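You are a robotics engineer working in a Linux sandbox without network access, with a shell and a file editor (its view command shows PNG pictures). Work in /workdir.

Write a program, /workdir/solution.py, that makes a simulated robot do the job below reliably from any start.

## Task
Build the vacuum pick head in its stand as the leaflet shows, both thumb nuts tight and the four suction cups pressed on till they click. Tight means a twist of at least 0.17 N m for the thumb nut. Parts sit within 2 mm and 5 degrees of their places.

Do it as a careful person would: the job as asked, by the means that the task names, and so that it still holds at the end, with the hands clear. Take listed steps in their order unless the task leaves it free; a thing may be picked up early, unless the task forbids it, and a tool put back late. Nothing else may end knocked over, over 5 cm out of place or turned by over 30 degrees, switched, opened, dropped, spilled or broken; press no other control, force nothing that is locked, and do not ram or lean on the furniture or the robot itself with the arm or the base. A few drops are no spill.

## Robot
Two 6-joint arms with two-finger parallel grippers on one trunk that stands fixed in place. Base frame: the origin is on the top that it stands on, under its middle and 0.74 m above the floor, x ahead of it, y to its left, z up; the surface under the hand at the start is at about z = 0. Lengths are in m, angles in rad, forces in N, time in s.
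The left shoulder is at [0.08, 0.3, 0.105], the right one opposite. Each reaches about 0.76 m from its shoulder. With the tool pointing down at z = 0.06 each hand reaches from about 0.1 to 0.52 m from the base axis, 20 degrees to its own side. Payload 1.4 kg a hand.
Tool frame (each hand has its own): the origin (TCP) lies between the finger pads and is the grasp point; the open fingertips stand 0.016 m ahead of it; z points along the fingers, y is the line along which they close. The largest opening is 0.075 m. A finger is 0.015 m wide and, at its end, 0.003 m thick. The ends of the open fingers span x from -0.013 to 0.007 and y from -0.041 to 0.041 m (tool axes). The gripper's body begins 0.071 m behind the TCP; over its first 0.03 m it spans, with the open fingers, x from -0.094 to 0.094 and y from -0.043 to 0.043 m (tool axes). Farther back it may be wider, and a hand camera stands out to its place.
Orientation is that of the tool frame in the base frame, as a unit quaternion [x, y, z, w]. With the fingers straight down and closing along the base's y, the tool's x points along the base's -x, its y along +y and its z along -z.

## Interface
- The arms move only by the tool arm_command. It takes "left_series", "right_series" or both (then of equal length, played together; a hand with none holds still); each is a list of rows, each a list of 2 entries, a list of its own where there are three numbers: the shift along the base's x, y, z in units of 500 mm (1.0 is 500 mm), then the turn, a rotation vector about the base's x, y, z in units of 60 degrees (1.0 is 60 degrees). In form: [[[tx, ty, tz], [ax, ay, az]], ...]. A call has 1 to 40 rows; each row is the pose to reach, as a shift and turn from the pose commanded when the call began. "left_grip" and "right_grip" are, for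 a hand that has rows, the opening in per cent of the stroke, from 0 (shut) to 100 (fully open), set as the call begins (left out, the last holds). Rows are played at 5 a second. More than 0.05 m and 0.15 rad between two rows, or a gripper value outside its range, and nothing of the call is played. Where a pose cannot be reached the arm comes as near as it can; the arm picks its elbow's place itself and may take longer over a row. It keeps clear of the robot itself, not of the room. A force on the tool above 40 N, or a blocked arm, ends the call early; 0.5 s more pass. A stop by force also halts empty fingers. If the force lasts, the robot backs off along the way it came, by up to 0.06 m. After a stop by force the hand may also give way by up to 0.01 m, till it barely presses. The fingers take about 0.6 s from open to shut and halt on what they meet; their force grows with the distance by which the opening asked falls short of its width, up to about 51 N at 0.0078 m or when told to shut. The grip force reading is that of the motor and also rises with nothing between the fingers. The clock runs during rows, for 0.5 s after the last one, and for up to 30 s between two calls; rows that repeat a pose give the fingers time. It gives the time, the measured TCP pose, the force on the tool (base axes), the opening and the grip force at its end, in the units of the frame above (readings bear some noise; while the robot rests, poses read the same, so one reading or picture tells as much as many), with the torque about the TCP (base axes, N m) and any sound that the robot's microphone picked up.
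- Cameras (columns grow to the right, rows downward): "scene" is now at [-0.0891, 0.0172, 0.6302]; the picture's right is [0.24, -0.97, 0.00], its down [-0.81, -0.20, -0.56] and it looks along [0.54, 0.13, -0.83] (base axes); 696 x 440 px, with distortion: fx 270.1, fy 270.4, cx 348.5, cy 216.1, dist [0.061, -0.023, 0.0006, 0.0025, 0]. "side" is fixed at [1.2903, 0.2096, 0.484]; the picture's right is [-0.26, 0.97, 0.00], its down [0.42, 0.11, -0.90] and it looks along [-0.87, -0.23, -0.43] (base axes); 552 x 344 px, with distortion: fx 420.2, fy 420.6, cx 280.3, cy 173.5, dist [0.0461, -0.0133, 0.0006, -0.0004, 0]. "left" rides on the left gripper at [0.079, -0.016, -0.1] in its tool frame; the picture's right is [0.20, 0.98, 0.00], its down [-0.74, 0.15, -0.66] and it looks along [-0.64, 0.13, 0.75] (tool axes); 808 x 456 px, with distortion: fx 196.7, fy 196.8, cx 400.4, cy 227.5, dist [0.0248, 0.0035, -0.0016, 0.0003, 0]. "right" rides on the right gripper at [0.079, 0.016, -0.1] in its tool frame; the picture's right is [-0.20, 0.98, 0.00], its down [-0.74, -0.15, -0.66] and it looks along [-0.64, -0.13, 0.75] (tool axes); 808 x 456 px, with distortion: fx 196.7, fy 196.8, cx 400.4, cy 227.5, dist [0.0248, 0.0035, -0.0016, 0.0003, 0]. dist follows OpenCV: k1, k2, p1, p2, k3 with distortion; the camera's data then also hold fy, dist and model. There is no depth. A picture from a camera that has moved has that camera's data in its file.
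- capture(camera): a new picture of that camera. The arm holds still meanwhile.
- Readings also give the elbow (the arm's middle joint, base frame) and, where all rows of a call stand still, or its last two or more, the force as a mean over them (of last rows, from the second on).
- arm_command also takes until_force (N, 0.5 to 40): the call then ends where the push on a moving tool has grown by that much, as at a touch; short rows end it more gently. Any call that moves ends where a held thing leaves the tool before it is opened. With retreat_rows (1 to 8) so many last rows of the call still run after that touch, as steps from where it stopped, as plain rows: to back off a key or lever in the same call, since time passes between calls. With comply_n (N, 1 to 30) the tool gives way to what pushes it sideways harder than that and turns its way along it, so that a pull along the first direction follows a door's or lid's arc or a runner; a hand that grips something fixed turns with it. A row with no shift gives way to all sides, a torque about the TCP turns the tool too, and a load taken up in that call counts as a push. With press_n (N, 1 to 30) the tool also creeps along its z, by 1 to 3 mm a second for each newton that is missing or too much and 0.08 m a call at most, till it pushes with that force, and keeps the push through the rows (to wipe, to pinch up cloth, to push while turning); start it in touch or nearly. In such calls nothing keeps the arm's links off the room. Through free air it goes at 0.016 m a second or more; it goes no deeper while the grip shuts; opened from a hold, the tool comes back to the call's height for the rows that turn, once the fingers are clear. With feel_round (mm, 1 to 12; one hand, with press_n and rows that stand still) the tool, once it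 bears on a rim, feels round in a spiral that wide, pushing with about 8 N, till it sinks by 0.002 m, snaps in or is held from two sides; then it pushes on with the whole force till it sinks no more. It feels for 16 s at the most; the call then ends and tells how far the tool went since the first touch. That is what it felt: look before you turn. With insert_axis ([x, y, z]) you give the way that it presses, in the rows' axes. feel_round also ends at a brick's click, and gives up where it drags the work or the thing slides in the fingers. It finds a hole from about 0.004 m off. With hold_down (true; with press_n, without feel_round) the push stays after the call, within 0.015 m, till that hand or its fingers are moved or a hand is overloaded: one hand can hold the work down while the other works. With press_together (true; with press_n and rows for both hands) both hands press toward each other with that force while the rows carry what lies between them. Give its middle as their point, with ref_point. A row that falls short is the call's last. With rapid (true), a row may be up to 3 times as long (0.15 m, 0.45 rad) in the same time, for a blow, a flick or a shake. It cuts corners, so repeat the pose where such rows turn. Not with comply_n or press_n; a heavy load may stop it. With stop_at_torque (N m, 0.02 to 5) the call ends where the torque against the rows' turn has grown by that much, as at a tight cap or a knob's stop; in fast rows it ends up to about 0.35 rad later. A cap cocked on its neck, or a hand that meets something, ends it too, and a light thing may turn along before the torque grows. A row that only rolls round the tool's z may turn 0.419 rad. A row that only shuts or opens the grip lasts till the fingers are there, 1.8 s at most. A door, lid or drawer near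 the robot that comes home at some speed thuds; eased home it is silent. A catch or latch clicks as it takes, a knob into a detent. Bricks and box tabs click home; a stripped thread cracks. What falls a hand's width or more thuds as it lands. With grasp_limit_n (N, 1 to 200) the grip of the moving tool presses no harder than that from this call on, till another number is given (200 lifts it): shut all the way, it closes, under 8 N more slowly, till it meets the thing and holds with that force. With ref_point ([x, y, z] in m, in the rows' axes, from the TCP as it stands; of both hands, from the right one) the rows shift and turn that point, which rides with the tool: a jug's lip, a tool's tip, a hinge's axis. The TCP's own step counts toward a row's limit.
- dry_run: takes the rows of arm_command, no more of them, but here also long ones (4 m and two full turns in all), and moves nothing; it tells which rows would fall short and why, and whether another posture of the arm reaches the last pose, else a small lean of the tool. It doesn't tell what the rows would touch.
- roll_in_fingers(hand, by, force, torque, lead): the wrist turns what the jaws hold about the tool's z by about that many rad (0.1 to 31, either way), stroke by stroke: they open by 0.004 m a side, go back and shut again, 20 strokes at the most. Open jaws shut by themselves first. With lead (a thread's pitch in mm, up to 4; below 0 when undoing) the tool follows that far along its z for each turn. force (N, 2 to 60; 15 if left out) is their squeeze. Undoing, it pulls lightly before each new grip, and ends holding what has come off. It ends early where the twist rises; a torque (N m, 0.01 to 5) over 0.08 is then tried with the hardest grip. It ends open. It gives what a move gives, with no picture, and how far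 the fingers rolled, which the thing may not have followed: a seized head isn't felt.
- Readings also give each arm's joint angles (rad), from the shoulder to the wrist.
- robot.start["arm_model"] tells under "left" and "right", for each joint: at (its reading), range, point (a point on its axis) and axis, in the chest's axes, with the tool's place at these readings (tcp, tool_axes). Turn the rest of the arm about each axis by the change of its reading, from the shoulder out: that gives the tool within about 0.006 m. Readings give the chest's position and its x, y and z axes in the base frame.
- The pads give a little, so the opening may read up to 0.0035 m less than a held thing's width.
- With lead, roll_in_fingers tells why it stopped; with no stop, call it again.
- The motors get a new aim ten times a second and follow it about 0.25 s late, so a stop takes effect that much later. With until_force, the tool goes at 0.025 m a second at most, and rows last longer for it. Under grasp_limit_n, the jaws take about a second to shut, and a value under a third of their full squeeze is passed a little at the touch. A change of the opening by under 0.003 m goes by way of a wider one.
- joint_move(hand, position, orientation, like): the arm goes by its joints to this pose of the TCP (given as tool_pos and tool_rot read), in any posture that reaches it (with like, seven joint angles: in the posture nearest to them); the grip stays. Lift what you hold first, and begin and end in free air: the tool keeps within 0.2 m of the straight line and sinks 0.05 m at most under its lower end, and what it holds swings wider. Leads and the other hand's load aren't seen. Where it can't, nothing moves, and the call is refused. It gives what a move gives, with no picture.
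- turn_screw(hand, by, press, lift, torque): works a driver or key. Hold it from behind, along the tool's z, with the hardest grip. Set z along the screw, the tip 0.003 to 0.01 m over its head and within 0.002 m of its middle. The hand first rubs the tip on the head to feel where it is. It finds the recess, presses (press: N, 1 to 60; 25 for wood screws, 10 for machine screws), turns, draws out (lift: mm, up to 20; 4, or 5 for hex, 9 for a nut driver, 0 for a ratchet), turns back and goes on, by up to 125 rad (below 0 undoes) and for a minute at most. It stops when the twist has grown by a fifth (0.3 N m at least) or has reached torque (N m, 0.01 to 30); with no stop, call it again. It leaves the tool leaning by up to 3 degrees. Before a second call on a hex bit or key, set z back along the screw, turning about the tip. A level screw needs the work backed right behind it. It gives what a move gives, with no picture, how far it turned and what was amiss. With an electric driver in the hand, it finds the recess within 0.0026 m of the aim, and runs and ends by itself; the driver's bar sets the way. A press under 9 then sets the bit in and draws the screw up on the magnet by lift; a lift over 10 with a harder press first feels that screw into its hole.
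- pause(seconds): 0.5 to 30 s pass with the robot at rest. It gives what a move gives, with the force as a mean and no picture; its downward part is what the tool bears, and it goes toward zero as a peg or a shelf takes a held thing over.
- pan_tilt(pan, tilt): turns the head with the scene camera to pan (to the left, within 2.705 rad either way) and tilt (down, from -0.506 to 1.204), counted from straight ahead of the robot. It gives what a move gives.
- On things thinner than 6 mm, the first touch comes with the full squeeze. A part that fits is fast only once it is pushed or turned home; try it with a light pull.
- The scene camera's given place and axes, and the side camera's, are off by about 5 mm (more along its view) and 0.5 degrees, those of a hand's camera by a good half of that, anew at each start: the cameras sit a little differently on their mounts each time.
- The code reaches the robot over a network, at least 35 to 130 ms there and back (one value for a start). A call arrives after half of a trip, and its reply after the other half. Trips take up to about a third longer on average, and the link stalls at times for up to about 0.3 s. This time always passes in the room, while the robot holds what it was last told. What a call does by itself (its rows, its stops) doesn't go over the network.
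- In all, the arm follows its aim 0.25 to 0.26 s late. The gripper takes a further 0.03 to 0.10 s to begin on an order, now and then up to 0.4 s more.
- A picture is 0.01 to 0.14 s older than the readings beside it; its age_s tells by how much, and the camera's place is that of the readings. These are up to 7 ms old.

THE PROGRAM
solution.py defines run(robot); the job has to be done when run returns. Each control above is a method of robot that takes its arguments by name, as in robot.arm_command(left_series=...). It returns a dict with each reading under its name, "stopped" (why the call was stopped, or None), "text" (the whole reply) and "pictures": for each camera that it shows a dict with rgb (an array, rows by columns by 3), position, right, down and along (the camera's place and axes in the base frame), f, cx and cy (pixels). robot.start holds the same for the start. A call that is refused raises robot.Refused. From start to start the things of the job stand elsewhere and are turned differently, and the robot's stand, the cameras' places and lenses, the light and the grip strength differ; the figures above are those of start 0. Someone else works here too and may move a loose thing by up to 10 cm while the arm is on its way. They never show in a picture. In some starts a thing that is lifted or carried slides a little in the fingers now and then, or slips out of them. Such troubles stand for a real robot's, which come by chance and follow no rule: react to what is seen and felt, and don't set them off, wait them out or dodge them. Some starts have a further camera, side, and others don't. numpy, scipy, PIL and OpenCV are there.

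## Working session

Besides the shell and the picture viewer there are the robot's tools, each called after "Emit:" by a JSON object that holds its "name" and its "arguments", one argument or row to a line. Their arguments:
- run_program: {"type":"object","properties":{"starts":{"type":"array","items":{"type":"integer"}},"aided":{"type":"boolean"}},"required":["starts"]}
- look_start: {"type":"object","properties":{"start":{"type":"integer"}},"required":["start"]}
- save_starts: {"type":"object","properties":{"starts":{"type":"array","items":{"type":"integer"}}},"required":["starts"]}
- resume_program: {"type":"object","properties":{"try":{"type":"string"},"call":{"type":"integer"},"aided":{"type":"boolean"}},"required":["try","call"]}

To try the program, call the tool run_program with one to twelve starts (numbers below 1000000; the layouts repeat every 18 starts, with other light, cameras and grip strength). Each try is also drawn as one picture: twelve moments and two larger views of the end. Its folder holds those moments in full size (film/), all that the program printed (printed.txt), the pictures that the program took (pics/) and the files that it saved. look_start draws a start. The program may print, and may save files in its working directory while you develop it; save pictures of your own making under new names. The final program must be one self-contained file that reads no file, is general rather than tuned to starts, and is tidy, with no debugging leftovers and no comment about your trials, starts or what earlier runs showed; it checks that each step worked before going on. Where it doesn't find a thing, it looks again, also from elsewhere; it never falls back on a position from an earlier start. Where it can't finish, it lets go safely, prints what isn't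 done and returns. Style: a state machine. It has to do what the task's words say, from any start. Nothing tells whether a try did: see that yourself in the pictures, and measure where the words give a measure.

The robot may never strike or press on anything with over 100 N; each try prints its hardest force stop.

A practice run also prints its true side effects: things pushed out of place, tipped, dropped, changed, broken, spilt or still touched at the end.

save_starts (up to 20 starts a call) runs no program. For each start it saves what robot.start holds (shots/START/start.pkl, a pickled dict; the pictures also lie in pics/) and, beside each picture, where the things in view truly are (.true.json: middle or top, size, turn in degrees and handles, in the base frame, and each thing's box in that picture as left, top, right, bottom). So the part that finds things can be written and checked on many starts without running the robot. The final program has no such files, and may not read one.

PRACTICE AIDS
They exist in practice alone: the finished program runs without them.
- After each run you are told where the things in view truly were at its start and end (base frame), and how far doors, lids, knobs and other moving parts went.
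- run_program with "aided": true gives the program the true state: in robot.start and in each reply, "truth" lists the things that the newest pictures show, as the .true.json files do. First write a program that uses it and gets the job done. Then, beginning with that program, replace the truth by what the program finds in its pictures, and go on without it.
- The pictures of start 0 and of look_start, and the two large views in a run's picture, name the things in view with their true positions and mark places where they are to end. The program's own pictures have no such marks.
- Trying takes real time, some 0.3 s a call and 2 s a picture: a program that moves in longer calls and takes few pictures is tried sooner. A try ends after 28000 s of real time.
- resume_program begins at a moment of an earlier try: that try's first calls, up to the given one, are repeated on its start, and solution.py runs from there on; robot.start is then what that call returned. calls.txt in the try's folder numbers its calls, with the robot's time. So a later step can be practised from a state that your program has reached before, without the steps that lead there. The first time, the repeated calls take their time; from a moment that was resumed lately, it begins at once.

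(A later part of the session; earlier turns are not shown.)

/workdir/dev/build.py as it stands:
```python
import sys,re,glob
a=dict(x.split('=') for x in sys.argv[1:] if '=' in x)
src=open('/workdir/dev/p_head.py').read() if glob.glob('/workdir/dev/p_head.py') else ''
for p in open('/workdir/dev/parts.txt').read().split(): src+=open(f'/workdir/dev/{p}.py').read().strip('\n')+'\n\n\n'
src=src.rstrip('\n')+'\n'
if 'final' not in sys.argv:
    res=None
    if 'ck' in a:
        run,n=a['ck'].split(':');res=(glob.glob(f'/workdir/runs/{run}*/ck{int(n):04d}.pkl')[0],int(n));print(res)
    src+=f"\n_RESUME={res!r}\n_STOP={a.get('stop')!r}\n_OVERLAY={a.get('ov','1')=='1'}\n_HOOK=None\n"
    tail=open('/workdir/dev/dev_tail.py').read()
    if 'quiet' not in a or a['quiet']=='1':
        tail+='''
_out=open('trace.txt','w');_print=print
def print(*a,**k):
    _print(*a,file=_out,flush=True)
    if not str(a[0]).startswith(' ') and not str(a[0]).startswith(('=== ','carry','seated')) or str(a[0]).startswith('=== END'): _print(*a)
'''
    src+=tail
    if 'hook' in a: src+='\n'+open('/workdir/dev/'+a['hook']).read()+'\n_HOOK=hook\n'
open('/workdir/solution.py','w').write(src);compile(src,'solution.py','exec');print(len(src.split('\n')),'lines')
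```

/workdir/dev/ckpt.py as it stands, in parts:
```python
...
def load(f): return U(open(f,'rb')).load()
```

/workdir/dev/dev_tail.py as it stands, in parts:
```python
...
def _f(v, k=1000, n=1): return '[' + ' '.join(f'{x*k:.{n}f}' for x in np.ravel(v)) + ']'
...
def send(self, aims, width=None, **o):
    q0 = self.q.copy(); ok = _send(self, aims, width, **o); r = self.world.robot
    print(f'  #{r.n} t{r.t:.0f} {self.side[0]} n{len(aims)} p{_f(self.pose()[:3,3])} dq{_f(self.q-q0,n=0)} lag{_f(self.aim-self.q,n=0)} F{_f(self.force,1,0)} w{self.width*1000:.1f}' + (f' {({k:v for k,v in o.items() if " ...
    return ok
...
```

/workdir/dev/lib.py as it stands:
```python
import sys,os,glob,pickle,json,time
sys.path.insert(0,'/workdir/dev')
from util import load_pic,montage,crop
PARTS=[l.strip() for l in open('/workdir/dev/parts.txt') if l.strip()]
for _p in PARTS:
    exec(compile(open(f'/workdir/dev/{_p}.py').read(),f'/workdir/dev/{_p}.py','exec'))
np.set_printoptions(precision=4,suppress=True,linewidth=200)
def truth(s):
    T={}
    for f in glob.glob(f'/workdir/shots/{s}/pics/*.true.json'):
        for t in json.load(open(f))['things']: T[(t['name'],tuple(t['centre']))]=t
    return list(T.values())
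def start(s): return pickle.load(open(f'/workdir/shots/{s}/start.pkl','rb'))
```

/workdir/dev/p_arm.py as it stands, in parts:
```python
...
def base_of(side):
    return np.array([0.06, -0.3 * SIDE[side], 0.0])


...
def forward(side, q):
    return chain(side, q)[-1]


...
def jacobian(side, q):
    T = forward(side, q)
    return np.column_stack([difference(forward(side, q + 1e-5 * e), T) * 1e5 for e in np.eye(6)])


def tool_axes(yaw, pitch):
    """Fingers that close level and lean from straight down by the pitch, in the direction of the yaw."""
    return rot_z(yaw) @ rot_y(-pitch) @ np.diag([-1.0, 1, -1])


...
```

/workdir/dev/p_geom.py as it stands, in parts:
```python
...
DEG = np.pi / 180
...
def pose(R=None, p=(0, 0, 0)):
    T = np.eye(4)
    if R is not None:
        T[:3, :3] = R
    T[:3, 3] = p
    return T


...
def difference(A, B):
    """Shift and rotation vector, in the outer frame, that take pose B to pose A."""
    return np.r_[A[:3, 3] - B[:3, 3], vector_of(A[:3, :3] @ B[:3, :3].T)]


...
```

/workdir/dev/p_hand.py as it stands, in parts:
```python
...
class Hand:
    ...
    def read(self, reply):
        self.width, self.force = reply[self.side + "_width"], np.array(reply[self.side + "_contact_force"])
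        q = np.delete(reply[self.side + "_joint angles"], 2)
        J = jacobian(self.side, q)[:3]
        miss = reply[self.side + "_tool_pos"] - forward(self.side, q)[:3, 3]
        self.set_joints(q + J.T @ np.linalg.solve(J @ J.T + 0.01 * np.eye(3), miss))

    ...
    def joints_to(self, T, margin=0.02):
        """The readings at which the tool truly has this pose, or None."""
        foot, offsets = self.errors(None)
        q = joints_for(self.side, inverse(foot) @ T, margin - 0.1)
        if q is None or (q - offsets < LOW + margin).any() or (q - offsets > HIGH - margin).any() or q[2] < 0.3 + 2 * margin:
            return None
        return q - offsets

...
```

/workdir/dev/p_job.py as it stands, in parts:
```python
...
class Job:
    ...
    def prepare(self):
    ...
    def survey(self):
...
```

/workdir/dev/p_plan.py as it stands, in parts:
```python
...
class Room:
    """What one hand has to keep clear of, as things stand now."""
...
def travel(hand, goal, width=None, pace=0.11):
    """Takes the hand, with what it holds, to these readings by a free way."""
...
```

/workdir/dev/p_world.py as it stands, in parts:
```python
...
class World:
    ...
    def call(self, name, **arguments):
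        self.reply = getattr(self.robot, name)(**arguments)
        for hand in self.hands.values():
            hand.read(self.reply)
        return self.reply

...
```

View /tmp/m.png

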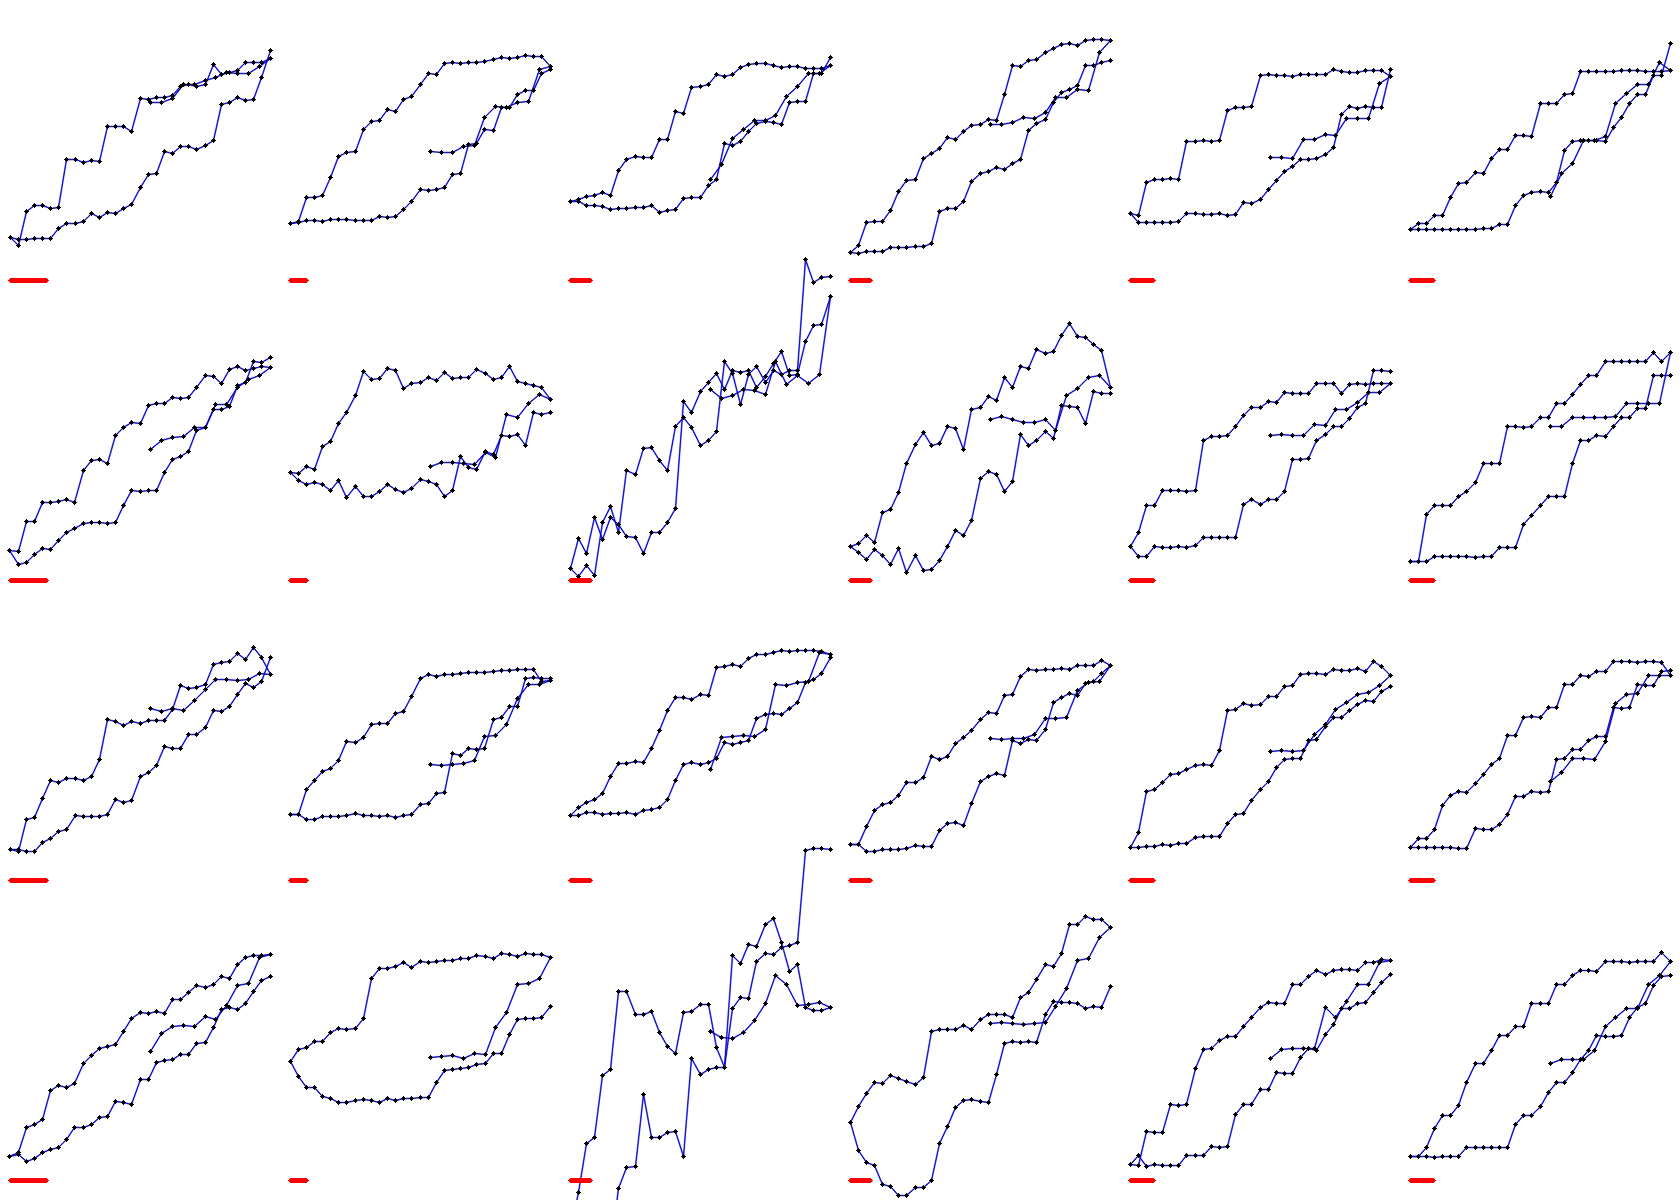

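```bash
cd /workdir/dev; cat > t_step2.py <<'E'
exec(open('lib.py').read())
np.set_printoptions(precision=1,suppress=True,linewidth=200)
for s,r in ((14,.3),(3,.6)):
    D=pickle.load(open(f'../runs/009_start{s}/step.pkl','rb'))
    R=[d for d in D if d[0]=='ramp' and d[1]==r]
    A=np.array([d[2] for d in R]);Q=np.array([d[3] for d in R]);print(s,r,A[0],(A[30]-A[29])*1e3)
    for i in range(26,44):
        d=difference(forward('left',Q[i]),forward('left',Q[i-1]));a=difference(forward('left',A[i]),forward('left',A[i-1]))
        print((Q[i]-Q[i-1])*1e3,d*1e3,R[i][4])
    print(a*1e3)
L=pickle.load(open('../runs/009_start14/log.pkl','rb'))
print(L[40][2]);print(L[40][3]['text']);print({k:v for k,v in L[40][3].items() if k.startswith('left')})
E
python3 t_step2.py
```

```text
14 0.3 [0.  0.2 1.5 1.4 1.6 0. ] [-1.1 -2.5 -2.  -2.  -1.7 -1.8]
[-0.2  0.2 -2.5  0.3  0.1 -0. ] [ 0.5  0.1  0.5  0.1 -2.1  0.2] [-0.1 -0.4 -3.2]
[ 0.2 -3.3 -0.5 -1.2 -0.1  0. ] [ 0.3 -0.1  1.  -0.2 -5.  -0.2] [ 0.8 -0.7 -1.8]
[-4.6 -3.9 -0.2 -0.3 -6.6 -7.1] [-0.   0.6  1.1 -6.3 -4.3 -2.8] [ 0.3 -1.5 -3.4]
[ 0.7 -0.9 -6.4 -1.5 -0.4  0.1] [ 1.7 -0.3  1.6 -0.4 -8.7 -0.6] [ 0.4 -0.5 -3.1]
[-0.  -3.6  0.5 -1.9 -0.   0. ] [ 0.2 -0.   0.8 -0.  -4.9  0. ] [ 1.7 -0.1 -2.4]
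[-0.   0.6 -6.8  0.4 -0.5 -2.9] [ 1.4  0.   1.4 -0.4 -5.7 -2.9] [ 0.5 -0.6 -2.8]
[-4.8 -3.4 -0.2 -2.7 -6.5 -0.1] [ 0.6  0.4  0.9 -6.5 -6.3  4.3] [ 0.7 -0.3 -2.8]
[ 0.2 -0.2 -4.4 -1.1 -0.1 -2. ] [ 1.2  0.   1.   0.  -5.7 -2.2] [ 0.6 -1.1 -3.3]
[-0.4 -2.6  0.1 -1.4  0.2 -3.1] [ 0.2  0.3  0.7  0.5 -4.  -2.6] [ 0.2 -0.9 -3.7]
[ 0.5 -6.7  0.2 -5.1 -0.3  0.1] [  0.9  -0.2   1.7  -0.2 -11.5  -0.4] [-0.1 -1.  -2.2]
[-0.  -0.5 -0.7 -0.3  0.  -2. ] [ 0.2  0.1  0.3  0.2 -1.4 -2. ] [ 0.4 -0.4 -3.2]
[-6.6 -1.1 -2.8 -2.6 -8.1 -0.2] [ 1.2  0.6  0.9 -8.  -6.6  5.5] [ 0.  -0.6 -1.5]
[-0.1 -6.4 -6.  -4.7  0.1 -3. ] [  2.1   0.2   3.2   0.5 -17.2  -2.9] [-0.9 -0.3 -2.9]
[ 0.4 -5.6  0.7 -2.8 -0.2 -3.9] [ 0.2  0.   1.4  0.3 -7.7 -4.3] [ 2.6 -1.9 -1.7]
[ 0.  -0.6 -0.7  0.1  0.  -0. ] [ 0.1  0.   0.3  0.  -1.3 -0. ] [ 0.  -1.7 -3.6]
[-0.9 -0.1 -0.3 -0.2 -0.6 -1.8] [ 0.1  0.2  0.1 -0.4 -0.6 -1. ] [ 0.5 -1.1 -3.3]
[-4.8 -7.1 -0.8 -5.7 -7.1  0. ] [  1.2   0.3   2.2  -6.9 -13.7   3.9] [ 0.5 -0.9 -2.7]
[ 1.2 -0.7 -0.4 -1.9  0.4 -1.1] [ 0.5 -0.2  0.3  0.6 -3.  -2.2] [ 1.1 -1.4 -3.3]
[ 0.7  0.1  1.2 -1.3 -6.6 -0.9]
3 0.6 [-0.3  0.9  0.7  0.8  1.6  0. ] [-1.1 -2.5 -2.  -2.  -1.7 -1.8]
[-0.2 -0.4 -0.3 -0.2  0.  -4. ] [-0.   0.3  0.4  2.9 -0.2 -2.7] [11.5  2.2  2.8]
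[ 0.   0.2 -1.2 -1.1 -1.   0. ] [ 0.4 -0.1  0.5 -0.2 -2.3 -0.7] [13.5  2.5  3.3]
[-0.8 -1.6  3.9 -2.4 -2.1  0. ] [-0.1  0.1 -0.2 -1.4 -0.5 -0.6] [-3.7 -1.9 -4.3]
[ -1.8   1.3 -24.2   0.8  -2.1  -5. ] [  2.8   1.7   8.3   7.6 -20.9  -3.3] [11.5  2.1  4.4]
[-1.9 -1.1  6.2 -0.9 -2.   0. ] [-0.9  0.6 -1.6 -2.5  3.7  0.5] [-2.7 -1.8 -3. ]
[-0.2 -0.4 -0.3 -0.1  0.  -2. ] [-0.   0.2  0.4  1.6 -0.5 -1.2] [ 2.1  0.4 -1.7]
[-0.4 -0.2 -1.1  0.  -0.9 -0. ] [ 0.1  0.1  0.5 -0.3 -1.3 -0.3] [12.3  3.1  3.1]
[-0.9 -3.2  0.  -0.5 -1.7 -3.1] [-0.1  0.4  1.9  1.8 -3.3 -2.5] [11.3  2.2  2.1]
[ -1.1 -12.3  10.4 -11.3  -0.3  -2.9] [  0.2   0.8   4.8   5.3 -12.3  -1.2] [12.8  2.4  3.8]
[ -2.8  -3.  -17.5  -1.7  -4.1   0. ] [  2.    1.6   8.7   3.1 -22.1  -0.1] [-4.8 -1.9 -4.1]
[-0.5 -0.3 -0.3  0.7 -7.9 -4. ] [ 0.1 -0.8  0.2 -2.4 -0.6 -8. ] [11.4  2.6  2.9]
[ 0.2  0.3 -5.3  0.8 -0.1 -5. ] [ 0.4  0.2  1.7  4.6 -3.1 -3.6] [10.3  1.7  3.1]
[ -0.6  -1.3 -15.5   0.8   0.2  -2. ] [  1.3   0.9   6.6   5.8 -15.   -0.6] [-6.9 -3.1 -6.1]
[-4.  -2.6  8.4 -2.1 -6.   0. ] [-1.   1.2 -1.4 -4.9  2.5 -0.4] [3.1 0.9 0.2]
[-0.7 -0.  -0.8  0.2 -0.1 -3. ] [-0.1  0.5  0.3  2.2 -0.1 -1.4] [7.4 1.2 0.6]
[-0.5 -1.8  0.7 -2.6  0.1 -4. ] [ 0.2  0.6  1.2  4.  -2.9 -2.1] [13.8  3.2  3.6]
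[-3.5 -0.9  0.6 -3.3 -7.1 -2. ] [ 0.2  1.1  0.8 -2.2 -4.4 -3.1] [7.6 1.9 0.3]
[-0.5 -3.6 -3.4 -3.9  0.2 -0. ] [  0.8   0.6   4.    3.1 -10.4   0.6] [12.   3.5  5. ]
[ 0.2  0.5  2.6  2.  -6.2 -1.3]
{'left_series': [[[0.0015635486312332025, 0.000262880482578276, 0.002293430742813185], [-0.00143402210506797, -0.00622753830656577, -0.0007797296848736008]]]}
time: 65.6
left_tool_pos: [0.3598, 0.3008, 0.1469]
left_tool_rot: [-0.001, 0.999, 0.0, 0.037]
left_contact_force: [0.7, -0.3, -2.8]
left_moment: [0.06, 0.03, 0.09]
left_width: 0.0749
left_finger_force: 0.1
left_joint angles: [-0.002, 0.209, 0.0, 1.497, 1.361, 1.573, 0.0]
left_elbow: [0.1376, 0.3019, 0.3638]
right_tool_pos: [0.2136, -0.2986, 0.2015]
right_tool_rot: [-0.015, 0.962, -0.003, 0.272]
right_contact_force: [-0.3, -0.7, 0.9]
right_moment: [0.07, 0.04, -0.01]
right_width: 0.0751
right_finger_force: 0.1
right_joint angles: [0.023, -0.719, 0.0, 2.009, 1.299, 1.581, -0.01]
right_elbow: [-0.0956, -0.3026, 0.3043]
left joints allow a turn about the tool's z of: [2.094, -2.094]
chest position: [-0.0003, 0.0001, 0.105]
chest axes: [[1.0, 0.0, 0.0], [0.0, 1.0, 0.0], [0.0, 0.0, 1.0]]
head pan, tilt: [0.15, 1.03]
{'left_tool_pos': [0.3598, 0.3008, 0.1469], 'left_tool_rot': [-0.001, 0.999, 0.0, 0.037], 'left_contact_force': [0.7, -0.3, -2.8], 'left_moment': [0.06, 0.03, 0.09], 'left_width': 0.0749, 'left_finger_force': 0.1, 'left_joint angles': [-0.002, 0.209, 0.0, 1.497, 1.361, 1.573, 0.0], 'left_elbow': [0.1376, 0.3019, 0.3638], "left joints allow a turn about the tool's z of": [2.094, -2.094]}
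```

```bash
cd /workdir/dev; cat > t_step3.py <<'E'
exec(open('lib.py').read())
np.set_printoptions(precision=1,suppress=True,linewidth=200)
for s,r in ((14,.3),(3,.3),(14,.6),(3,.6)):
    D=pickle.load(open(f'../runs/009_start{s}/step.pkl','rb'));L=pickle.load(open(f'../runs/009_start{s}/log.pkl','rb'))
    L=[l for l in L if l[1]=='arm_command'];R=[]
    k=0
    for d in D:
        while list(d[4])!=L[k][3]['left_contact_force'] or np.abs(np.delete(L[k][3]['left_joint angles'],2)-d[3]).max()>.002: k+=1
        if d[0]=='ramp' and d[1]==r: R.append(d+(jacobian('left',d[3]).T@np.r_[d[4],L[k][3]['left_moment']],))
    lag=np.array([d[2]-d[3] for d in R]);tau=np.array([d[5] for d in R])
    C=[np.polyfit(lag[:,j],tau[:,j],1) for j in range(6)];print(s,r,'kp',np.array([c[0] for c in C]),'off',np.array([c[1] for c in C])*10)
    kp=np.array([80,80,80,10,10,10.])
    e=-tau/kp-lag;e-=e.mean(0);J=jacobian('left',R[0][3]);print(' joint sd',e.std(0)*1e3,'cart sd',(e@J.T).std(0)*1e3)
    if (s,r)==(3,.6):
        for i in range(20,50): print(lag[i]*1e3,tau[i]*10,e[i]*1e3,J@e[i]*1e3)
E
python3 t_step3.py
```

```text
14 0.3 kp [-35.6 -39.4 -38.5   8.4   5.   -8.7] off [-0.3  0.3  0.  -0.1  0.2  0. ]
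 joint sd [ 3.5  7.9  7.  26.  19.1  4.5] cart sd [ 7.3  3.1  3.2 19.3 37.1  3.7]
3 0.3 kp [-34.2 -37.5 -38.4   3.2   6.1  -9.6] off [ 0.   0.2 -0.6  0.2 -0.1  0. ]
 joint sd [ 3.1  8.7  7.7 31.3 16.7  4.2] cart sd [ 8.8  2.7  3.4 16.9 44.3  3.6]
14 0.6 kp [-56.4  -8.3  36.   24.2   3.8  -8.2] off [-0.1  2.9  5.   2.3  0.1  0. ]
 joint sd [  4.2  23.1  21.4 150.4  15.1   3.7] cart sd [ 31.4   8.4  40.   45.1 185.9  12.3]
3 0.6 kp [-52.5  10.9 -23.7  83.9   4.6  -8.1] off [ 0.9  2.   1.2 -0.7 -0.2  0.1]
 joint sd [  4.2  28.4  25.7 190.4  14.1   3.8] cart sd [ 38.8  10.9  49.7  59.3 231.2  11.2]
[ -1.1 -11.4 -11.5  -3.3  -4.9  -4.8] [  0.6  -6.4 -14.4 -14.9  -0.    1.1] [  2.   18.2  30.4 159.8   7.2  -4.5] [-34.3  -9.  -43.9 -46.  203.5  -0.1]
[ -1.1 -13.3 -13.9  -2.2  -5.4  -6.6] [ -0.1 -10.1 -18.8 -18.2   0.5   0.6] [  2.9  24.7  38.3 191.7   2.9   2.5] [-40.8 -12.4 -55.  -65.7 246.1   0.9]
[ -1.4 -15.6 -11.4  -3.   -5.4  -8.3] [ 9.5 17.9 20.5 15.9 -2.2  1.2] [  -8.8   -7.9  -13.3 -148.4   29.4   -1.9] [  27.7   18.    29.9   65.5 -158.1   28.1]
[ -2.5 -17.7 -15.2  -0.1  -7.1  -9. ] [  0.7  -4.1 -12.7 -14.1  -0.2   0.8] [  3.3  21.7  32.  148.8  11.6   2.7] [-32.1  -8.8 -45.  -46.3 197.3   6.7]
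[ -1.7 -20.   10.4  -2.7  -4.9  -8.8] [  4.6  -8.  -10.4  -8.8  -0.9   0.9] [-2.3 28.8  3.5 97.8 15.8  1. ] [-19.4  -1.1 -31.4 -23.5 128.4  14.1]
[ -3.  -22.4   8.4  -4.8  -6.6 -10.5] [ 2.2  6.8  3.  -0.4  0.2  0.5] [  1.9  12.6 -11.2  16.2   6.7   7.6] [-1.1 -0.7 -5.3 -5.1 16.9  8.2]
[ -4.  -24.5   6.7  -6.6  -8.4  -8.3] [  4.3 -11.9 -25.6 -26.8  -0.8   0.7] [  0.3  38.1  26.3 282.   18.6   3. ] [-57.5 -12.5 -70.6 -79.  337.4  14.9]
[ -5.1 -27.1   6.   -7.5  -9.1 -10. ] [  5.8 -13.9 -30.  -31.4  -1.3   0.7] [ -0.4  43.3  32.5 328.4  24.6   4.9] [-67.5 -13.8 -82.3 -91.  394.   21.2]
[ -5.5 -28.    0.1  -7.1  -8.8 -11.8] [ 4.4 23.4 21.4 13.7 -0.9  1. ] [   1.6   -2.5  -25.9 -122.9   19.4    3.4] [  26.6    9.3   28.1   50.3 -143.1   14.4]
[ -4.9 -31.8  22.3  -9.9  -8.5  -8.6] [  4.9 -20.2 -30.6 -28.6  -1.    0.8] [  0.4  55.8  16.9 303.1  20.    2. ] [-59.8 -12.9 -80.2 -84.9 366.4  15.1]
[ -4.1 -33.2  14.1 -11.1  -8.2 -10.3] [ 5.3 15.8 14.8  9.8 -0.9  1.1] [ -0.9  12.2 -31.6 -79.3  19.4   1.5] [ 19.    8.9  15.8  38.  -92.   15.5]
[ -5.  -35.2  12.4 -12.9 -10.  -10.1] [ 0.2 10.8  3.7 -1.9  0.1  0.7] [  6.4  20.6 -16.1  39.6  11.2   4.7] [ -4.3  -3.4 -11.2  -6.8  43.8   4.8]
[ -5.8 -37.5  11.4 -15.  -10.8 -11.8] [  0.4 -12.4 -27.3 -29.    0.2   0.7] [  7.   51.8  23.6 312.7  11.1   6.2] [-61.2 -19.1 -81.7 -97.  375.9   5.2]
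[ -6.  -36.9   9.4 -16.5 -10.8 -10.5] [  4.   -6.9 -22.  -25.3  -0.7   1. ] [  2.7  44.3  19.  277.   20.1   2.1] [-55.1 -13.1 -70.7 -75.7 332.1  12.9]
[ -6.1 -27.1  -2.9  -7.1 -12.3  -9.3] [  5.5 -15.5 -30.  -30.5  -1.5   1.2] [  0.9  45.3  41.4 319.   29.2  -1.1] [-66.7 -13.4 -85.5 -84.2 397.4  18.8]
[ -4.4 -26.6  12.6  -7.5 -10.  -11. ] [ 2.7 20.2 20.7 14.9 -0.5  0.9] [   2.7    0.1  -37.5 -134.7   17.1    3.3] [  30.7    9.4   32.6   54.1 -163.6   11.6]
[ -5.  -28.8  10.9 -10.2  -3.9  -8.8] [  2.   -9.9 -24.  -26.3  -0.5   1.1] [  4.1  39.9  20.1 280.7  10.8  -0.3] [-55.5 -15.6 -69.1 -80.6 331.1   3.2]
[ -6.3 -31.6  14.1 -13.   -5.6  -5.5] [  5.9 -11.5 -23.  -24.   -1.3   0.7] [  0.6  44.8  15.6 259.9  20.8   0.1] [-51.6 -10.7 -67.4 -68.6 313.2  14. ]
[ -6.8 -32.9  27.7 -15.8  -7.6  -5.2] [ 6.5 30.  30.6 22.4 -1.6  1.2] [   0.4   -5.9  -64.9 -200.6   25.5   -5.1] [  46.    16.7   55.5   91.3 -256.6   13.9]
[ -3.9 -32.8  17.3 -15.8  -3.3  -7. ] [-1.1  1.3 -3.9 -6.1  0.7  0.5] [  6.9  29.9 -11.5  83.6  -1.9   3.9] [-12.4  -8.1 -24.4 -30.4  97.5  -5.5]
[ -4.4 -35.2  16.1 -18.   -5.   -5.7] [  4.1   1.9  -9.7 -14.5  -0.9   1. ] [  0.9  31.6  -3.  169.8  15.6  -2.9] [-32.   -6.3 -40.4 -38.6 195.1   7.9]
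[ -5.  -35.9  13.4 -17.4  -6.9  -3.5] [  2.9 -11.2 -28.3 -31.5  -0.6   0.8] [  3.1  48.6  22.9 340.1  14.5  -2.9] [-67.5 -17.4 -83.4 -94.7 400.8   5. ]
[ -2.6 -37.5  10.9 -16.1  -1.5  -3.2] [  0.2   4.1  -8.8 -14.6   0.4   0.8] [  4.   31.2   1.  169.3  -0.7  -2.9] [-31.3 -10.8 -41.6 -50.7 195.   -6.6]
[ -3.2 -36.5  12.3 -14.2  -3.4  -5. ] [ -1.3 -20.  -31.7 -30.5   0.6   0.1] [  6.6  60.3  28.3 326.2  -0.9   5.9] [ -63.6  -21.5  -90.2 -112.   399.5   -2.9]
[ -2.4 -29.4   5.1  -5.2  -3.5  -3.2] [  0.2  -6.7 -16.2 -17.8   0.2   0.4] [  3.9  36.5  16.1 190.2   3.6   1.4] [-37.2 -11.8 -53.2 -61.4 234.9  -0.4]
[ -0.4 -23.5  -5.   -0.2   0.5  -1.6] [  5.5 -12.5 -24.3 -25.   -1.1   0.4] [ -4.8  37.9  36.3 258.   12.   -0.5] [-54.6  -9.6 -71.  -77.4 323.2  12.9]
[  0.4 -20.9  -4.5   2.4   1.8   0.3] [  2.5 -13.9 -27.4 -28.1  -0.2  -0.1] [ -1.9  37.1  39.6 286.    2.4   2.5] [-59.6 -14.5 -75.6 -94.  350.3   5.4]
[  0.7 -15.7 -17.8   9.2   3.8   2. ] [ 2.3  3.4 -5.1 -9.1 -0.2 -0.2] [-1.9 10.2 25.2 89.2 -0.1  1.7] [-20.4  -4.4 -27.7 -33.5 120.    3. ]
[  1.4 -12.7 -17.2  11.6   5.7   3.7] [ 2.  14.1 16.2 12.5 -0.6  0. ] [  -2.3   -6.2   -2.1 -129.8    2.8   -2.4] [  24.9    8.7   22.2   39.3 -132.4    2.5]
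[  2.3  -9.  -34.5  15.8   7.5   5.5] [-3.   7.5  0.3 -4.3  1.  -0.6] [  3.2  -1.5  35.   34.5 -15.6   2.6] [-10.   -7.4 -17.1 -30.1  62.3 -12.2]
```

```bash
cd /workdir/dev; cat > h_step.py <<'E'
def hook(job, state):
    job.prepare(); job.survey(); w = job.world; data = []
    h = w.hands['left']; room = Room(h); r = w.robot
    T = pose(tool_axes(0, 45 * DEG), base_of('left') + (0.6, 0, 0.15)); q = h.joints_to(T, 0.1); travel(h, q)
    fr = np.array([.005, .023, .013, .012, .012, .011])
    def centre(): h.send([q + fr * a * (-1) ** i for i, a in enumerate(np.linspace(1.6, 0.4, 12)) for _ in range(2)] + [q])
    def row(tag, d, n=1):
        rep = w.call('arm_command', left_series=[[(np.array(d[:3]) / .5).tolist(), (np.array(d[3:]) / (60 * DEG)).tolist()]] * n)
        print(' ', tag, _f(h.q - q, n=0), _f(rep['left_tool_pos']), _f(h.force, 1), _f(rep['left_moment'], 1, 2))
    centre()
    for k in range(12): row('zero', np.zeros(6))
    for s in [1] * 10 + [-1] * 20 + [1] * 10: row('x%+d' % s, np.r_[s * 1e-4, 0, 0, 0, 0, 0])
    centre()
    for s in [1] * 10 + [-1] * 20 + [1] * 10: row('z%+d' % s, np.r_[0, 0, s * 2e-4, 0, 0, 0])
    centre()
    for s in [1] * 10 + [-1] * 20 + [1] * 10: row('roll%+d' % s, np.r_[0, 0, 0, forward('left', q)[:3, 2] * s * 0.0007])
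    return None
E
python3 build.py hook=h_step.py
```

```text
1505 lines
```

Emit:
{"name": "run_program", "arguments": {
  "starts": [14]
}}

```text
start 14: the program ran to its end; ended at 164 s after 143 calls; force stops 0; side effects: none; picture: runs/010_start14/film.png
truly, at the start (base frame, m): vacuum bar middle [0.347, 0.26, 0.045], turned -65.0 degrees; keeper plate middle [0.162, 0.366, 0.018], turned -96.0 degrees; cup stem middle [0.345, -0.126, 0.036], turned -74.0 degrees; cup stem middle [0.359, -0.174, 0.036], turned -74.0 degrees; cup stem middle [0.373, -0.222, 0.036], turned -74.0 degrees; cup stem middle [0.387, -0.27, 0.036], turned -74.0 degrees; suction cup middle [0.264, -0.13, 0.021], turned -96.0 degrees; suction cup middle [0.259, -0.179, 0.021], turned -96.0 degrees; suction cup middle [0.255, -0.229, 0.021], turned -96.0 degrees; suction cup middle [0.25, -0.279, 0.021], turned -96.0 degrees; thumb nut middle [0.085, -0.177, 0.008], turned 4.0 degrees; thumb nut middle [0.169, -0.29, 0.008], turned 1.0 degrees; bar rest middle [0.347, 0.26, 0.017], turned -65.0 degrees; stem block middle [0.366, -0.198, 0.01], turned -74.0 degrees; peg board middle [0.257, -0.204, 0.008], turned -96.0 degrees; plate rest middle [0.162, 0.366, 0.007], turned -96.0 degrees
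truly, at the end (base frame, m): vacuum bar middle [0.347, 0.26, 0.045], turned -65.0 degrees; keeper plate middle [0.162, 0.366, 0.018], turned -96.0 degrees; cup stem middle [0.345, -0.126, 0.036], turned -74.0 degrees; cup stem middle [0.359, -0.174, 0.036], turned -74.0 degrees; cup stem middle [0.373, -0.222, 0.036], turned -74.0 degrees; cup stem middle [0.387, -0.27, 0.036], turned -74.0 degrees; suction cup middle [0.264, -0.13, 0.021], turned -96.0 degrees; suction cup middle [0.259, -0.179, 0.021], turned -96.0 degrees; suction cup middle [0.255, -0.229, 0.021], turned -96.0 degrees; suction cup middle [0.25, -0.279, 0.021], turned -96.0 degrees; thumb nut middle [0.085, -0.177, 0.008], turned 4.0 degrees; thumb nut middle [0.169, -0.29, 0.008], turned 1.0 degrees; peg board middle [0.257, -0.204, 0.008], turned -96.0 degrees; stem block middle [0.366, -0.198, 0.01], turned -74.0 degrees; leaflet middle [0.556, 0.018, 0.133], turned -82.0 degrees; bar rest middle [0.347, 0.26, 0.017], turned -65.0 degrees
leaflet 0.94 0.93 [0.564 0.018 4.848]
stand 0.82 0.78 [0.2   0.07  1.568]
plate rest 0.78 0.89 [0.168 0.365 1.472]
board 0.89 0.76 [ 0.261 -0.204  1.474]
block 0.95 0.89 [ 0.37  -0.197  1.855]
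bar rest 0.76 0.97 [0.353 0.259 2.007]
nut 0.95 0.95 [ 0.173 -0.289  0.   ]
nut 0.89 0.91 [ 0.09  -0.176  0.   ]
=== END None #143 t164 real142
left foot [0.0 0.0 0.0 0.0 0.0 0.0] off [0.0 0.0 0.0 0.0 0.0 0.0] lag [-2 13 -8 6 1 6 4 15 18 13 6 6]
right foot [0.0 0.0 0.0 0.0 0.0 0.0] off [0.0 0.0 0.0 0.0 0.0 0.0] lag [0 18 -3 1 -5 3 9 16 13 15 13 13]
```

```bash
cd /workdir; grep -E '^  (zero|x|z|roll)' runs/010_start14/trace.txt | cut -c1-100 | head -135
```

```text
  zero [0 4 2 1 2 0] [659.6 300.2 146.3] [-4.2 0.5 -2.4] [-0.01 -0.04 -0.03]
  zero [0 4 2 1 2 0] [659.6 300.2 146.4] [-4.5 -0.2 -1.6] [0.02 0.00 -0.01]
  zero [0 4 2 1 2 0] [659.6 300.2 146.4] [-3.6 -0.4 -2.3] [-0.02 -0.02 -0.02]
  zero [0 4 2 1 2 0] [659.7 300.2 146.5] [-4.0 -0.5 -2.3] [-0.02 0.01 0.00]
  zero [0 4 2 1 2 0] [659.7 300.2 146.6] [-4.1 0.5 -2.9] [0.00 -0.02 -0.03]
  zero [0 4 2 1 2 0] [659.7 300.2 146.6] [-3.3 0.1 -1.2] [0.00 0.00 -0.02]
  zero [0 5 1 2 2 0] [659.7 300.2 146.7] [-3.9 -0.3 -1.3] [0.02 0.01 0.01]
  zero [0 1 7 -2 2 0] [659.5 300.2 146.7] [1.8 -0.7 1.4] [-0.03 0.03 -0.01]
  zero [0 1 7 -2 2 0] [659.5 300.2 146.7] [3.9 -0.4 2.4] [0.00 0.03 -0.01]
  zero [0 1 7 -2 2 0] [659.5 300.2 146.7] [3.0 1.2 1.3] [0.00 0.01 0.00]
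  zero [0 1 7 -2 2 0] [659.5 300.2 146.7] [3.3 0.3 0.5] [-0.03 0.05 -0.01]
  zero [0 1 8 -2 2 0] [659.4 300.2 146.7] [3.7 0.2 0.5] [0.00 0.05 0.03]
  x+1 [0 3 5 -0 2 0] [659.6 300.3 146.7] [-0.9 0.2 -0.9] [-0.01 0.01 -0.01]
  x+1 [0 3 5 -0 2 0] [659.6 300.3 146.7] [-0.5 0.8 -0.6] [0.00 0.03 0.01]
  x+1 [1 2 5 -0 2 0] [659.5 300.0 146.9] [-0.3 -0.4 -0.2] [0.00 0.06 0.03]
  x+1 [1 3 3 1 2 -0] [659.6 299.5 146.9] [-3.4 -0.1 -1.0] [-0.05 0.00 0.03]
  x+1 [1 3 3 1 2 -0] [659.6 299.5 147.0] [-2.8 -0.3 -2.0] [-0.01 0.03 -0.04]
  x+1 [1 3 2 1 2 0] [659.7 299.7 147.0] [-3.0 0.1 -0.6] [0.00 -0.02 0.02]
  x+1 [1 3 2 1 2 0] [659.7 299.7 147.1] [-3.2 0.6 -1.4] [0.01 0.02 0.00]
  x+1 [1 4 1 2 2 0] [659.7 299.7 147.1] [-3.2 -0.1 -1.2] [-0.04 0.02 0.00]
  x+1 [1 4 1 2 2 0] [659.7 299.7 147.2] [-2.7 0.3 -1.3] [0.00 0.00 -0.01]
  x+1 [1 4 1 2 2 0] [659.7 299.7 147.2] [-2.3 0.4 -1.3] [-0.01 -0.01 0.00]
  x-1 [1 4 1 2 2 0] [659.7 299.7 147.3] [-3.8 -0.3 -1.7] [0.02 -0.02 0.00]
  x-1 [1 4 1 1 2 0] [659.8 299.7 147.3] [-2.2 0.2 -0.9] [-0.01 -0.03 0.02]
  x-1 [1 4 1 1 2 0] [659.8 299.7 147.4] [-1.8 1.1 -1.5] [-0.01 -0.01 0.05]
  x-1 [1 4 1 1 2 0] [659.8 299.7 147.4] [-2.6 0.8 -1.6] [0.01 -0.02 0.00]
  x-1 [1 4 1 1 2 0] [659.8 299.7 147.4] [-2.6 -0.3 -1.2] [0.01 0.03 -0.02]
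  x-1 [1 3 1 1 2 0] [659.8 300.0 147.6] [-2.8 0.3 -0.7] [-0.02 -0.01 -0.02]
  x-1 [1 3 1 1 2 0] [659.8 300.0 147.6] [-2.1 0.6 -1.3] [-0.01 -0.04 -0.01]
  x-1 [1 3 1 1 2 0] [659.8 300.0 147.7] [-2.2 -0.3 -0.4] [-0.01 -0.04 -0.03]
  x-1 [1 3 1 1 2 0] [659.9 300.0 147.7] [-2.7 -0.2 -1.9] [-0.01 -0.02 -0.02]
  x-1 [1 2 3 -0 2 0] [659.8 300.0 147.7] [0.2 0.3 -0.8] [-0.03 0.00 0.04]
  x-1 [1 2 3 -0 2 0] [659.8 300.0 147.8] [0.4 -0.1 -0.5] [-0.03 0.00 -0.01]
  x-1 [1 2 3 -0 2 0] [659.8 300.0 147.8] [0.3 0.0 0.3] [0.00 -0.02 0.02]
  x-1 [1 2 3 -0 2 0] [659.8 300.0 147.8] [0.4 0.7 0.6] [0.02 0.00 -0.02]
  x-1 [1 1 5 -1 2 0] [659.7 300.0 147.8] [3.5 1.1 1.1] [-0.04 0.04 0.00]
  x-1 [1 1 5 -1 2 0] [659.6 300.0 147.8] [2.4 0.3 1.3] [0.02 0.03 0.00]
  x-1 [1 1 5 -1 2 0] [659.6 300.0 147.8] [3.5 0.7 1.1] [-0.02 0.01 0.02]
  x-1 [1 1 5 -1 2 0] [659.6 300.0 147.8] [3.2 -0.2 0.4] [-0.02 0.03 -0.02]
  x-1 [1 -2 14 -4 2 0] [659.0 299.8 146.2] [8.0 -0.1 3.7] [0.02 0.09 -0.03]
  x-1 [1 -2 14 -4 2 0] [658.9 299.8 146.1] [8.6 -0.2 4.3] [-0.03 0.04 -0.04]
  x-1 [1 -2 14 -4 2 0] [658.9 299.8 146.0] [9.5 0.2 3.3] [-0.02 0.06 0.03]
  x+1 [1 -2 14 -4 2 0] [658.9 299.8 146.0] [8.1 0.3 3.9] [-0.02 0.09 -0.02]
  x+1 [1 -2 14 -4 2 -0] [658.9 299.8 146.0] [9.6 0.9 4.0] [-0.02 0.06 0.00]
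  x+1 [1 1 10 -2 2 0] [659.1 299.9 146.0] [0.6 -0.4 0.0] [0.01 0.03 -0.01]
  x+1 [1 1 10 -2 2 0] [659.1 299.9 146.0] [1.5 0.3 -0.1] [0.00 0.02 -0.02]
  x+1 [1 1 10 -2 2 0] [659.1 299.9 146.0] [0.9 0.7 -0.8] [0.01 0.03 -0.04]
  x+1 [1 1 10 -2 2 0] [659.1 299.9 146.0] [1.1 0.8 0.1] [0.00 0.05 -0.06]
  x+1 [1 1 10 -1 2 0] [659.1 299.9 146.1] [1.7 1.0 0.6] [-0.03 0.03 0.00]
  x+1 [1 1 10 -1 2 0] [659.1 299.9 146.1] [2.5 0.4 0.1] [-0.01 0.02 -0.04]
  x+1 [1 1 10 -1 2 0] [659.1 299.9 146.1] [1.6 -0.5 0.5] [-0.01 0.03 0.02]
  x+1 [1 1 10 -1 2 0] [659.1 299.9 146.1] [1.3 0.1 0.9] [0.02 0.05 -0.03]
  z+1 [1 6 8 2 3 -0] [658.7 299.9 142.9] [0.2 -0.5 0.1] [-0.02 0.03 -0.04]
  z+1 [1 6 8 2 3 -0] [658.7 299.9 143.0] [1.0 0.3 0.1] [-0.01 0.04 -0.01]
  z+1 [1 6 8 2 3 -0] [658.7 299.9 143.0] [1.4 0.1 -0.2] [-0.03 0.03 0.00]
  z+1 [1 8 4 4 3 -0] [659.0 300.1 143.2] [-4.1 -0.1 -2.2] [0.00 0.05 -0.04]
  z+1 [1 8 4 4 3 -0] [659.0 300.1 143.3] [-3.3 0.6 -2.7] [-0.03 0.00 -0.02]
  z+1 [1 7 6 3 3 -0] [658.9 300.1 143.3] [-0.9 0.7 -0.9] [-0.03 -0.01 0.01]
  z+1 [1 7 6 3 3 -0] [658.9 300.1 143.4] [0.0 0.2 -1.6] [-0.01 0.02 0.02]
  z+1 [1 7 5 3 3 -0] [658.9 299.9 143.5] [0.0 -0.4 -1.9] [-0.01 0.02 0.02]
  z+1 [1 7 5 3 3 -0] [658.9 299.9 143.6] [-0.4 0.3 -1.6] [-0.03 0.00 -0.01]
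  z+1 [1 8 3 4 3 -0] [659.1 299.9 143.7] [-3.5 -0.4 -2.1] [-0.03 -0.04 -0.02]
  z-1 [1 7 5 3 3 -0] [659.0 299.9 143.8] [-1.5 0.3 -2.7] [0.02 0.01 0.01]
  z-1 [1 7 4 3 3 -0] [659.1 299.9 143.9] [-1.2 0.3 -1.5] [0.04 -0.01 0.01]
  z-1 [1 7 4 3 3 -0] [659.1 299.9 144.0] [-1.3 0.4 -1.9] [0.00 0.00 -0.01]
  z-1 [1 7 4 3 3 -0] [659.2 300.1 144.0] [-1.9 0.5 -1.3] [-0.01 -0.03 -0.01]
  z-1 [1 7 4 3 3 -0] [659.1 300.1 144.0] [-0.1 -0.2 -0.9] [0.00 0.02 0.00]
  z-1 [1 7 4 3 3 -0] [659.2 300.1 144.1] [-0.8 0.6 -1.1] [-0.04 0.03 0.00]
  z-1 [1 7 4 3 3 -0] [659.2 300.1 144.1] [0.7 0.5 -0.1] [-0.01 0.03 0.00]
  z-1 [1 7 4 3 3 -0] [659.2 300.1 144.2] [0.3 0.3 -0.6] [0.01 0.02 -0.01]
  z-1 [1 5 7 1 3 -0] [659.1 300.1 144.2] [2.7 0.9 0.7] [-0.01 0.04 0.00]
  z-1 [1 5 7 1 3 -0] [659.1 300.1 144.2] [2.3 -0.5 0.4] [0.00 0.04 -0.01]
  z-1 [1 5 7 1 3 -0] [659.1 300.1 144.3] [2.1 0.2 0.6] [-0.01 0.03 0.00]
  z-1 [1 4 10 -1 3 -0] [659.0 300.0 144.2] [5.7 0.0 3.0] [-0.04 0.06 0.01]
  z-1 [1 4 10 -1 3 -0] [659.0 300.0 144.2] [5.6 0.4 3.1] [-0.03 0.10 0.00]
  z-1 [1 3 10 -0 3 -0] [658.9 300.0 144.2] [6.1 0.3 1.9] [-0.03 0.11 0.03]
  z-1 [1 3 10 -0 3 -0] [658.9 300.0 144.2] [6.1 -0.4 1.1] [-0.05 0.07 -0.02]
  z-1 [1 3 10 -0 3 -0] [658.9 300.0 144.2] [6.2 0.2 2.4] [0.01 0.06 0.03]
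  z-1 [1 3 11 -1 3 -0] [658.9 300.0 144.2] [6.2 0.3 1.6] [-0.04 0.11 -0.05]
  z-1 [1 2 15 -5 3 -0] [659.2 300.0 144.0] [9.6 -0.2 3.6] [0.00 0.10 0.01]
  z-1 [1 2 15 -5 3 -0] [659.2 300.0 144.0] [8.5 0.5 3.5] [-0.04 0.06 -0.03]
  z-1 [1 2 15 -5 3 -0] [659.2 300.0 144.0] [7.4 -0.3 3.0] [-0.01 0.11 0.03]
  z+1 [1 2 15 -5 3 -0] [659.2 300.0 144.0] [7.4 0.9 2.5] [-0.03 0.08 0.01]
  z+1 [1 2 15 -5 3 -0] [659.2 300.0 143.9] [7.2 0.7 3.6] [-0.01 0.11 -0.01]
  z+1 [1 3 13 -4 3 -0] [659.2 300.0 144.0] [4.8 0.5 1.5] [-0.03 0.07 0.02]
  z+1 [1 3 13 -4 3 -0] [659.2 300.0 144.0] [5.5 -0.3 2.1] [-0.03 0.10 -0.02]
  z+1 [1 3 13 -4 3 -0] [659.2 300.0 144.0] [4.4 -0.4 1.4] [-0.01 0.08 0.02]
  z+1 [1 3 13 -4 3 -0] [659.2 300.0 144.0] [5.2 -0.1 1.7] [0.00 0.07 -0.01]
  z+1 [1 3 13 -4 3 -0] [659.2 300.0 144.0] [4.7 0.2 1.8] [0.02 0.07 -0.02]
  z+1 [1 4 11 -3 3 -0] [659.3 300.0 144.0] [1.5 -0.2 -0.4] [-0.01 0.03 -0.03]
  z+1 [1 4 11 -3 3 -0] [659.3 300.0 144.1] [1.7 -0.2 0.2] [0.00 0.00 -0.05]
  z+1 [1 4 11 -3 3 -0] [659.3 300.0 144.1] [1.0 0.4 1.1] [-0.02 0.06 0.00]
  roll+1 [-0 4 6 -2 0 -0] [659.7 300.2 145.9] [-2.6 -0.1 -0.9] [-0.02 0.04 0.00]
  roll+1 [-0 3 6 -1 0 -0] [659.7 300.2 146.0] [-2.2 0.4 -1.1] [-0.01 0.00 0.05]
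  roll+1 [-0 4 4 -1 0 -0] [659.8 300.1 146.0] [-3.9 -0.1 -1.8] [-0.03 -0.02 0.00]
  roll+1 [-0 4 4 -1 0 -0] [659.8 300.1 146.1] [-2.5 0.9 -1.4] [0.00 -0.04 -0.02]
  roll+1 [-0 5 3 0 0 -0] [659.8 300.1 146.2] [-3.0 -0.2 -1.6] [0.00 -0.02 0.01]
  roll+1 [-0 5 3 -0 0 -0] [659.9 300.1 146.2] [-4.4 -0.1 -1.6] [-0.01 -0.03 -0.02]
  roll+1 [-0 5 3 -0 0 -0] [659.9 300.1 146.3] [-4.6 0.2 -2.4] [0.00 -0.01 -0.02]
  roll+1 [-0 5 3 -0 0 -0] [659.9 300.1 146.4] [-2.8 -0.5 -2.0] [-0.04 -0.01 -0.02]
  roll+1 [-0 5 3 -0 0 -0] [659.9 300.1 146.4] [-4.1 -0.5 -2.0] [-0.03 -0.01 0.00]
  roll+1 [0 3 6 -1 0 0] [659.7 300.0 146.6] [0.6 -0.2 -0.8] [0.01 -0.02 0.01]
  roll-1 [0 3 5 -1 0 0] [659.7 300.0 146.6] [0.1 -1.1 -0.1] [-0.04 0.02 0.00]
  roll-1 [0 3 5 -1 0 0] [659.7 300.0 146.6] [0.0 -0.1 0.2] [-0.03 -0.02 0.00]
  roll-1 [0 3 5 -1 0 0] [659.7 300.0 146.7] [0.4 0.0 -0.3] [0.01 0.00 -0.03]
  roll-1 [0 3 5 -1 0 0] [659.7 300.0 146.7] [-0.3 -0.3 -0.2] [0.00 -0.04 -0.01]
  roll-1 [0 3 5 -1 0 0] [659.7 300.0 146.8] [0.4 -0.1 0.0] [0.00 0.02 -0.01]
  roll-1 [0 1 8 -3 0 0] [659.6 299.9 146.7] [2.1 -0.5 0.5] [0.00 0.03 0.03]
  roll-1 [0 1 8 -3 0 0] [659.6 299.9 146.7] [2.9 0.0 1.2] [-0.02 0.06 -0.01]
  roll-1 [0 1 8 -3 0 0] [659.6 299.9 146.7] [2.7 -0.3 0.6] [-0.06 0.00 -0.02]
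  roll-1 [0 1 8 -3 0 0] [659.6 299.9 146.7] [3.0 0.4 1.0] [-0.02 0.02 -0.02]
  roll-1 [0 1 8 -3 0 0] [659.6 299.9 146.7] [1.7 -0.2 1.1] [-0.01 0.01 0.01]
  roll-1 [0 1 8 -3 0 0] [659.6 299.9 146.8] [2.6 0.4 1.3] [0.01 0.01 0.00]
  roll-1 [0 1 8 -3 0 0] [659.6 299.9 146.8] [2.4 0.1 0.8] [0.04 0.04 0.00]
  roll-1 [0 1 8 -3 0 0] [659.6 299.9 146.8] [3.2 -0.5 0.9] [-0.02 -0.02 0.02]
  roll-1 [0 1 8 -3 0 0] [659.6 299.9 146.8] [2.7 -0.3 0.6] [-0.04 0.01 -0.02]
  roll-1 [0 1 8 -3 0 0] [659.6 299.9 146.8] [3.1 -0.9 0.8] [-0.03 0.04 -0.01]
  roll-1 [0 1 8 -3 0 0] [659.6 299.9 146.8] [2.7 -0.2 1.2] [-0.03 0.02 -0.02]
  roll-1 [0 1 8 -3 0 0] [659.5 299.8 146.8] [2.1 0.6 0.4] [0.00 0.02 -0.05]
  roll-1 [0 1 8 -3 0 0] [659.5 299.8 146.8] [3.3 -0.8 0.4] [-0.01 0.06 -0.08]
  roll-1 [-0 1 8 -3 0 2] [659.5 300.2 146.8] [3.4 0.2 0.5] [0.00 0.04 -0.02]
  roll-1 [-0 1 8 -3 0 2] [659.5 300.2 146.8] [2.2 0.8 0.8] [0.07 0.07 -0.03]
  roll+1 [-0 0 9 -3 0 2] [659.5 300.2 146.8] [3.5 0.0 1.8] [0.04 0.06 -0.03]
  roll+1 [-0 0 9 -3 0 2] [659.5 300.2 146.8] [2.8 0.1 1.8] [0.04 0.07 -0.04]
  roll+1 [-0 0 9 -3 0 2] [659.5 300.2 146.8] [3.3 -0.4 0.7] [0.04 0.05 -0.03]
  roll+1 [-0 0 9 -3 0 2] [659.5 300.2 146.8] [3.1 0.1 0.8] [0.04 0.05 -0.04]
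  roll+1 [0 -1 12 -5 0 0] [659.4 300.0 146.8] [6.0 -0.2 2.8] [-0.03 0.07 -0.01]
  roll+1 [0 -1 12 -5 0 0] [659.3 300.0 146.7] [6.6 0.3 3.1] [-0.01 0.06 -0.01]
  roll+1 [0 2 6 -1 0 0] [659.6 300.0 146.8] [-1.1 0.1 -1.0] [0.00 0.01 0.00]
  roll+1 [0 2 6 -1 0 0] [659.6 300.0 146.8] [-0.1 0.4 -0.5] [-0.02 0.00 0.00]
  roll+1 [0 2 6 -1 0 0] [659.6 300.0 146.9] [-0.4 -0.4 -0.1] [0.01 0.05 -0.05]
  roll+1 [0 2 6 -1 0 0] [659.6 300.0 146.9] [-1.2 0.5 -0.6] [0.00 0.01 -0.01]
```

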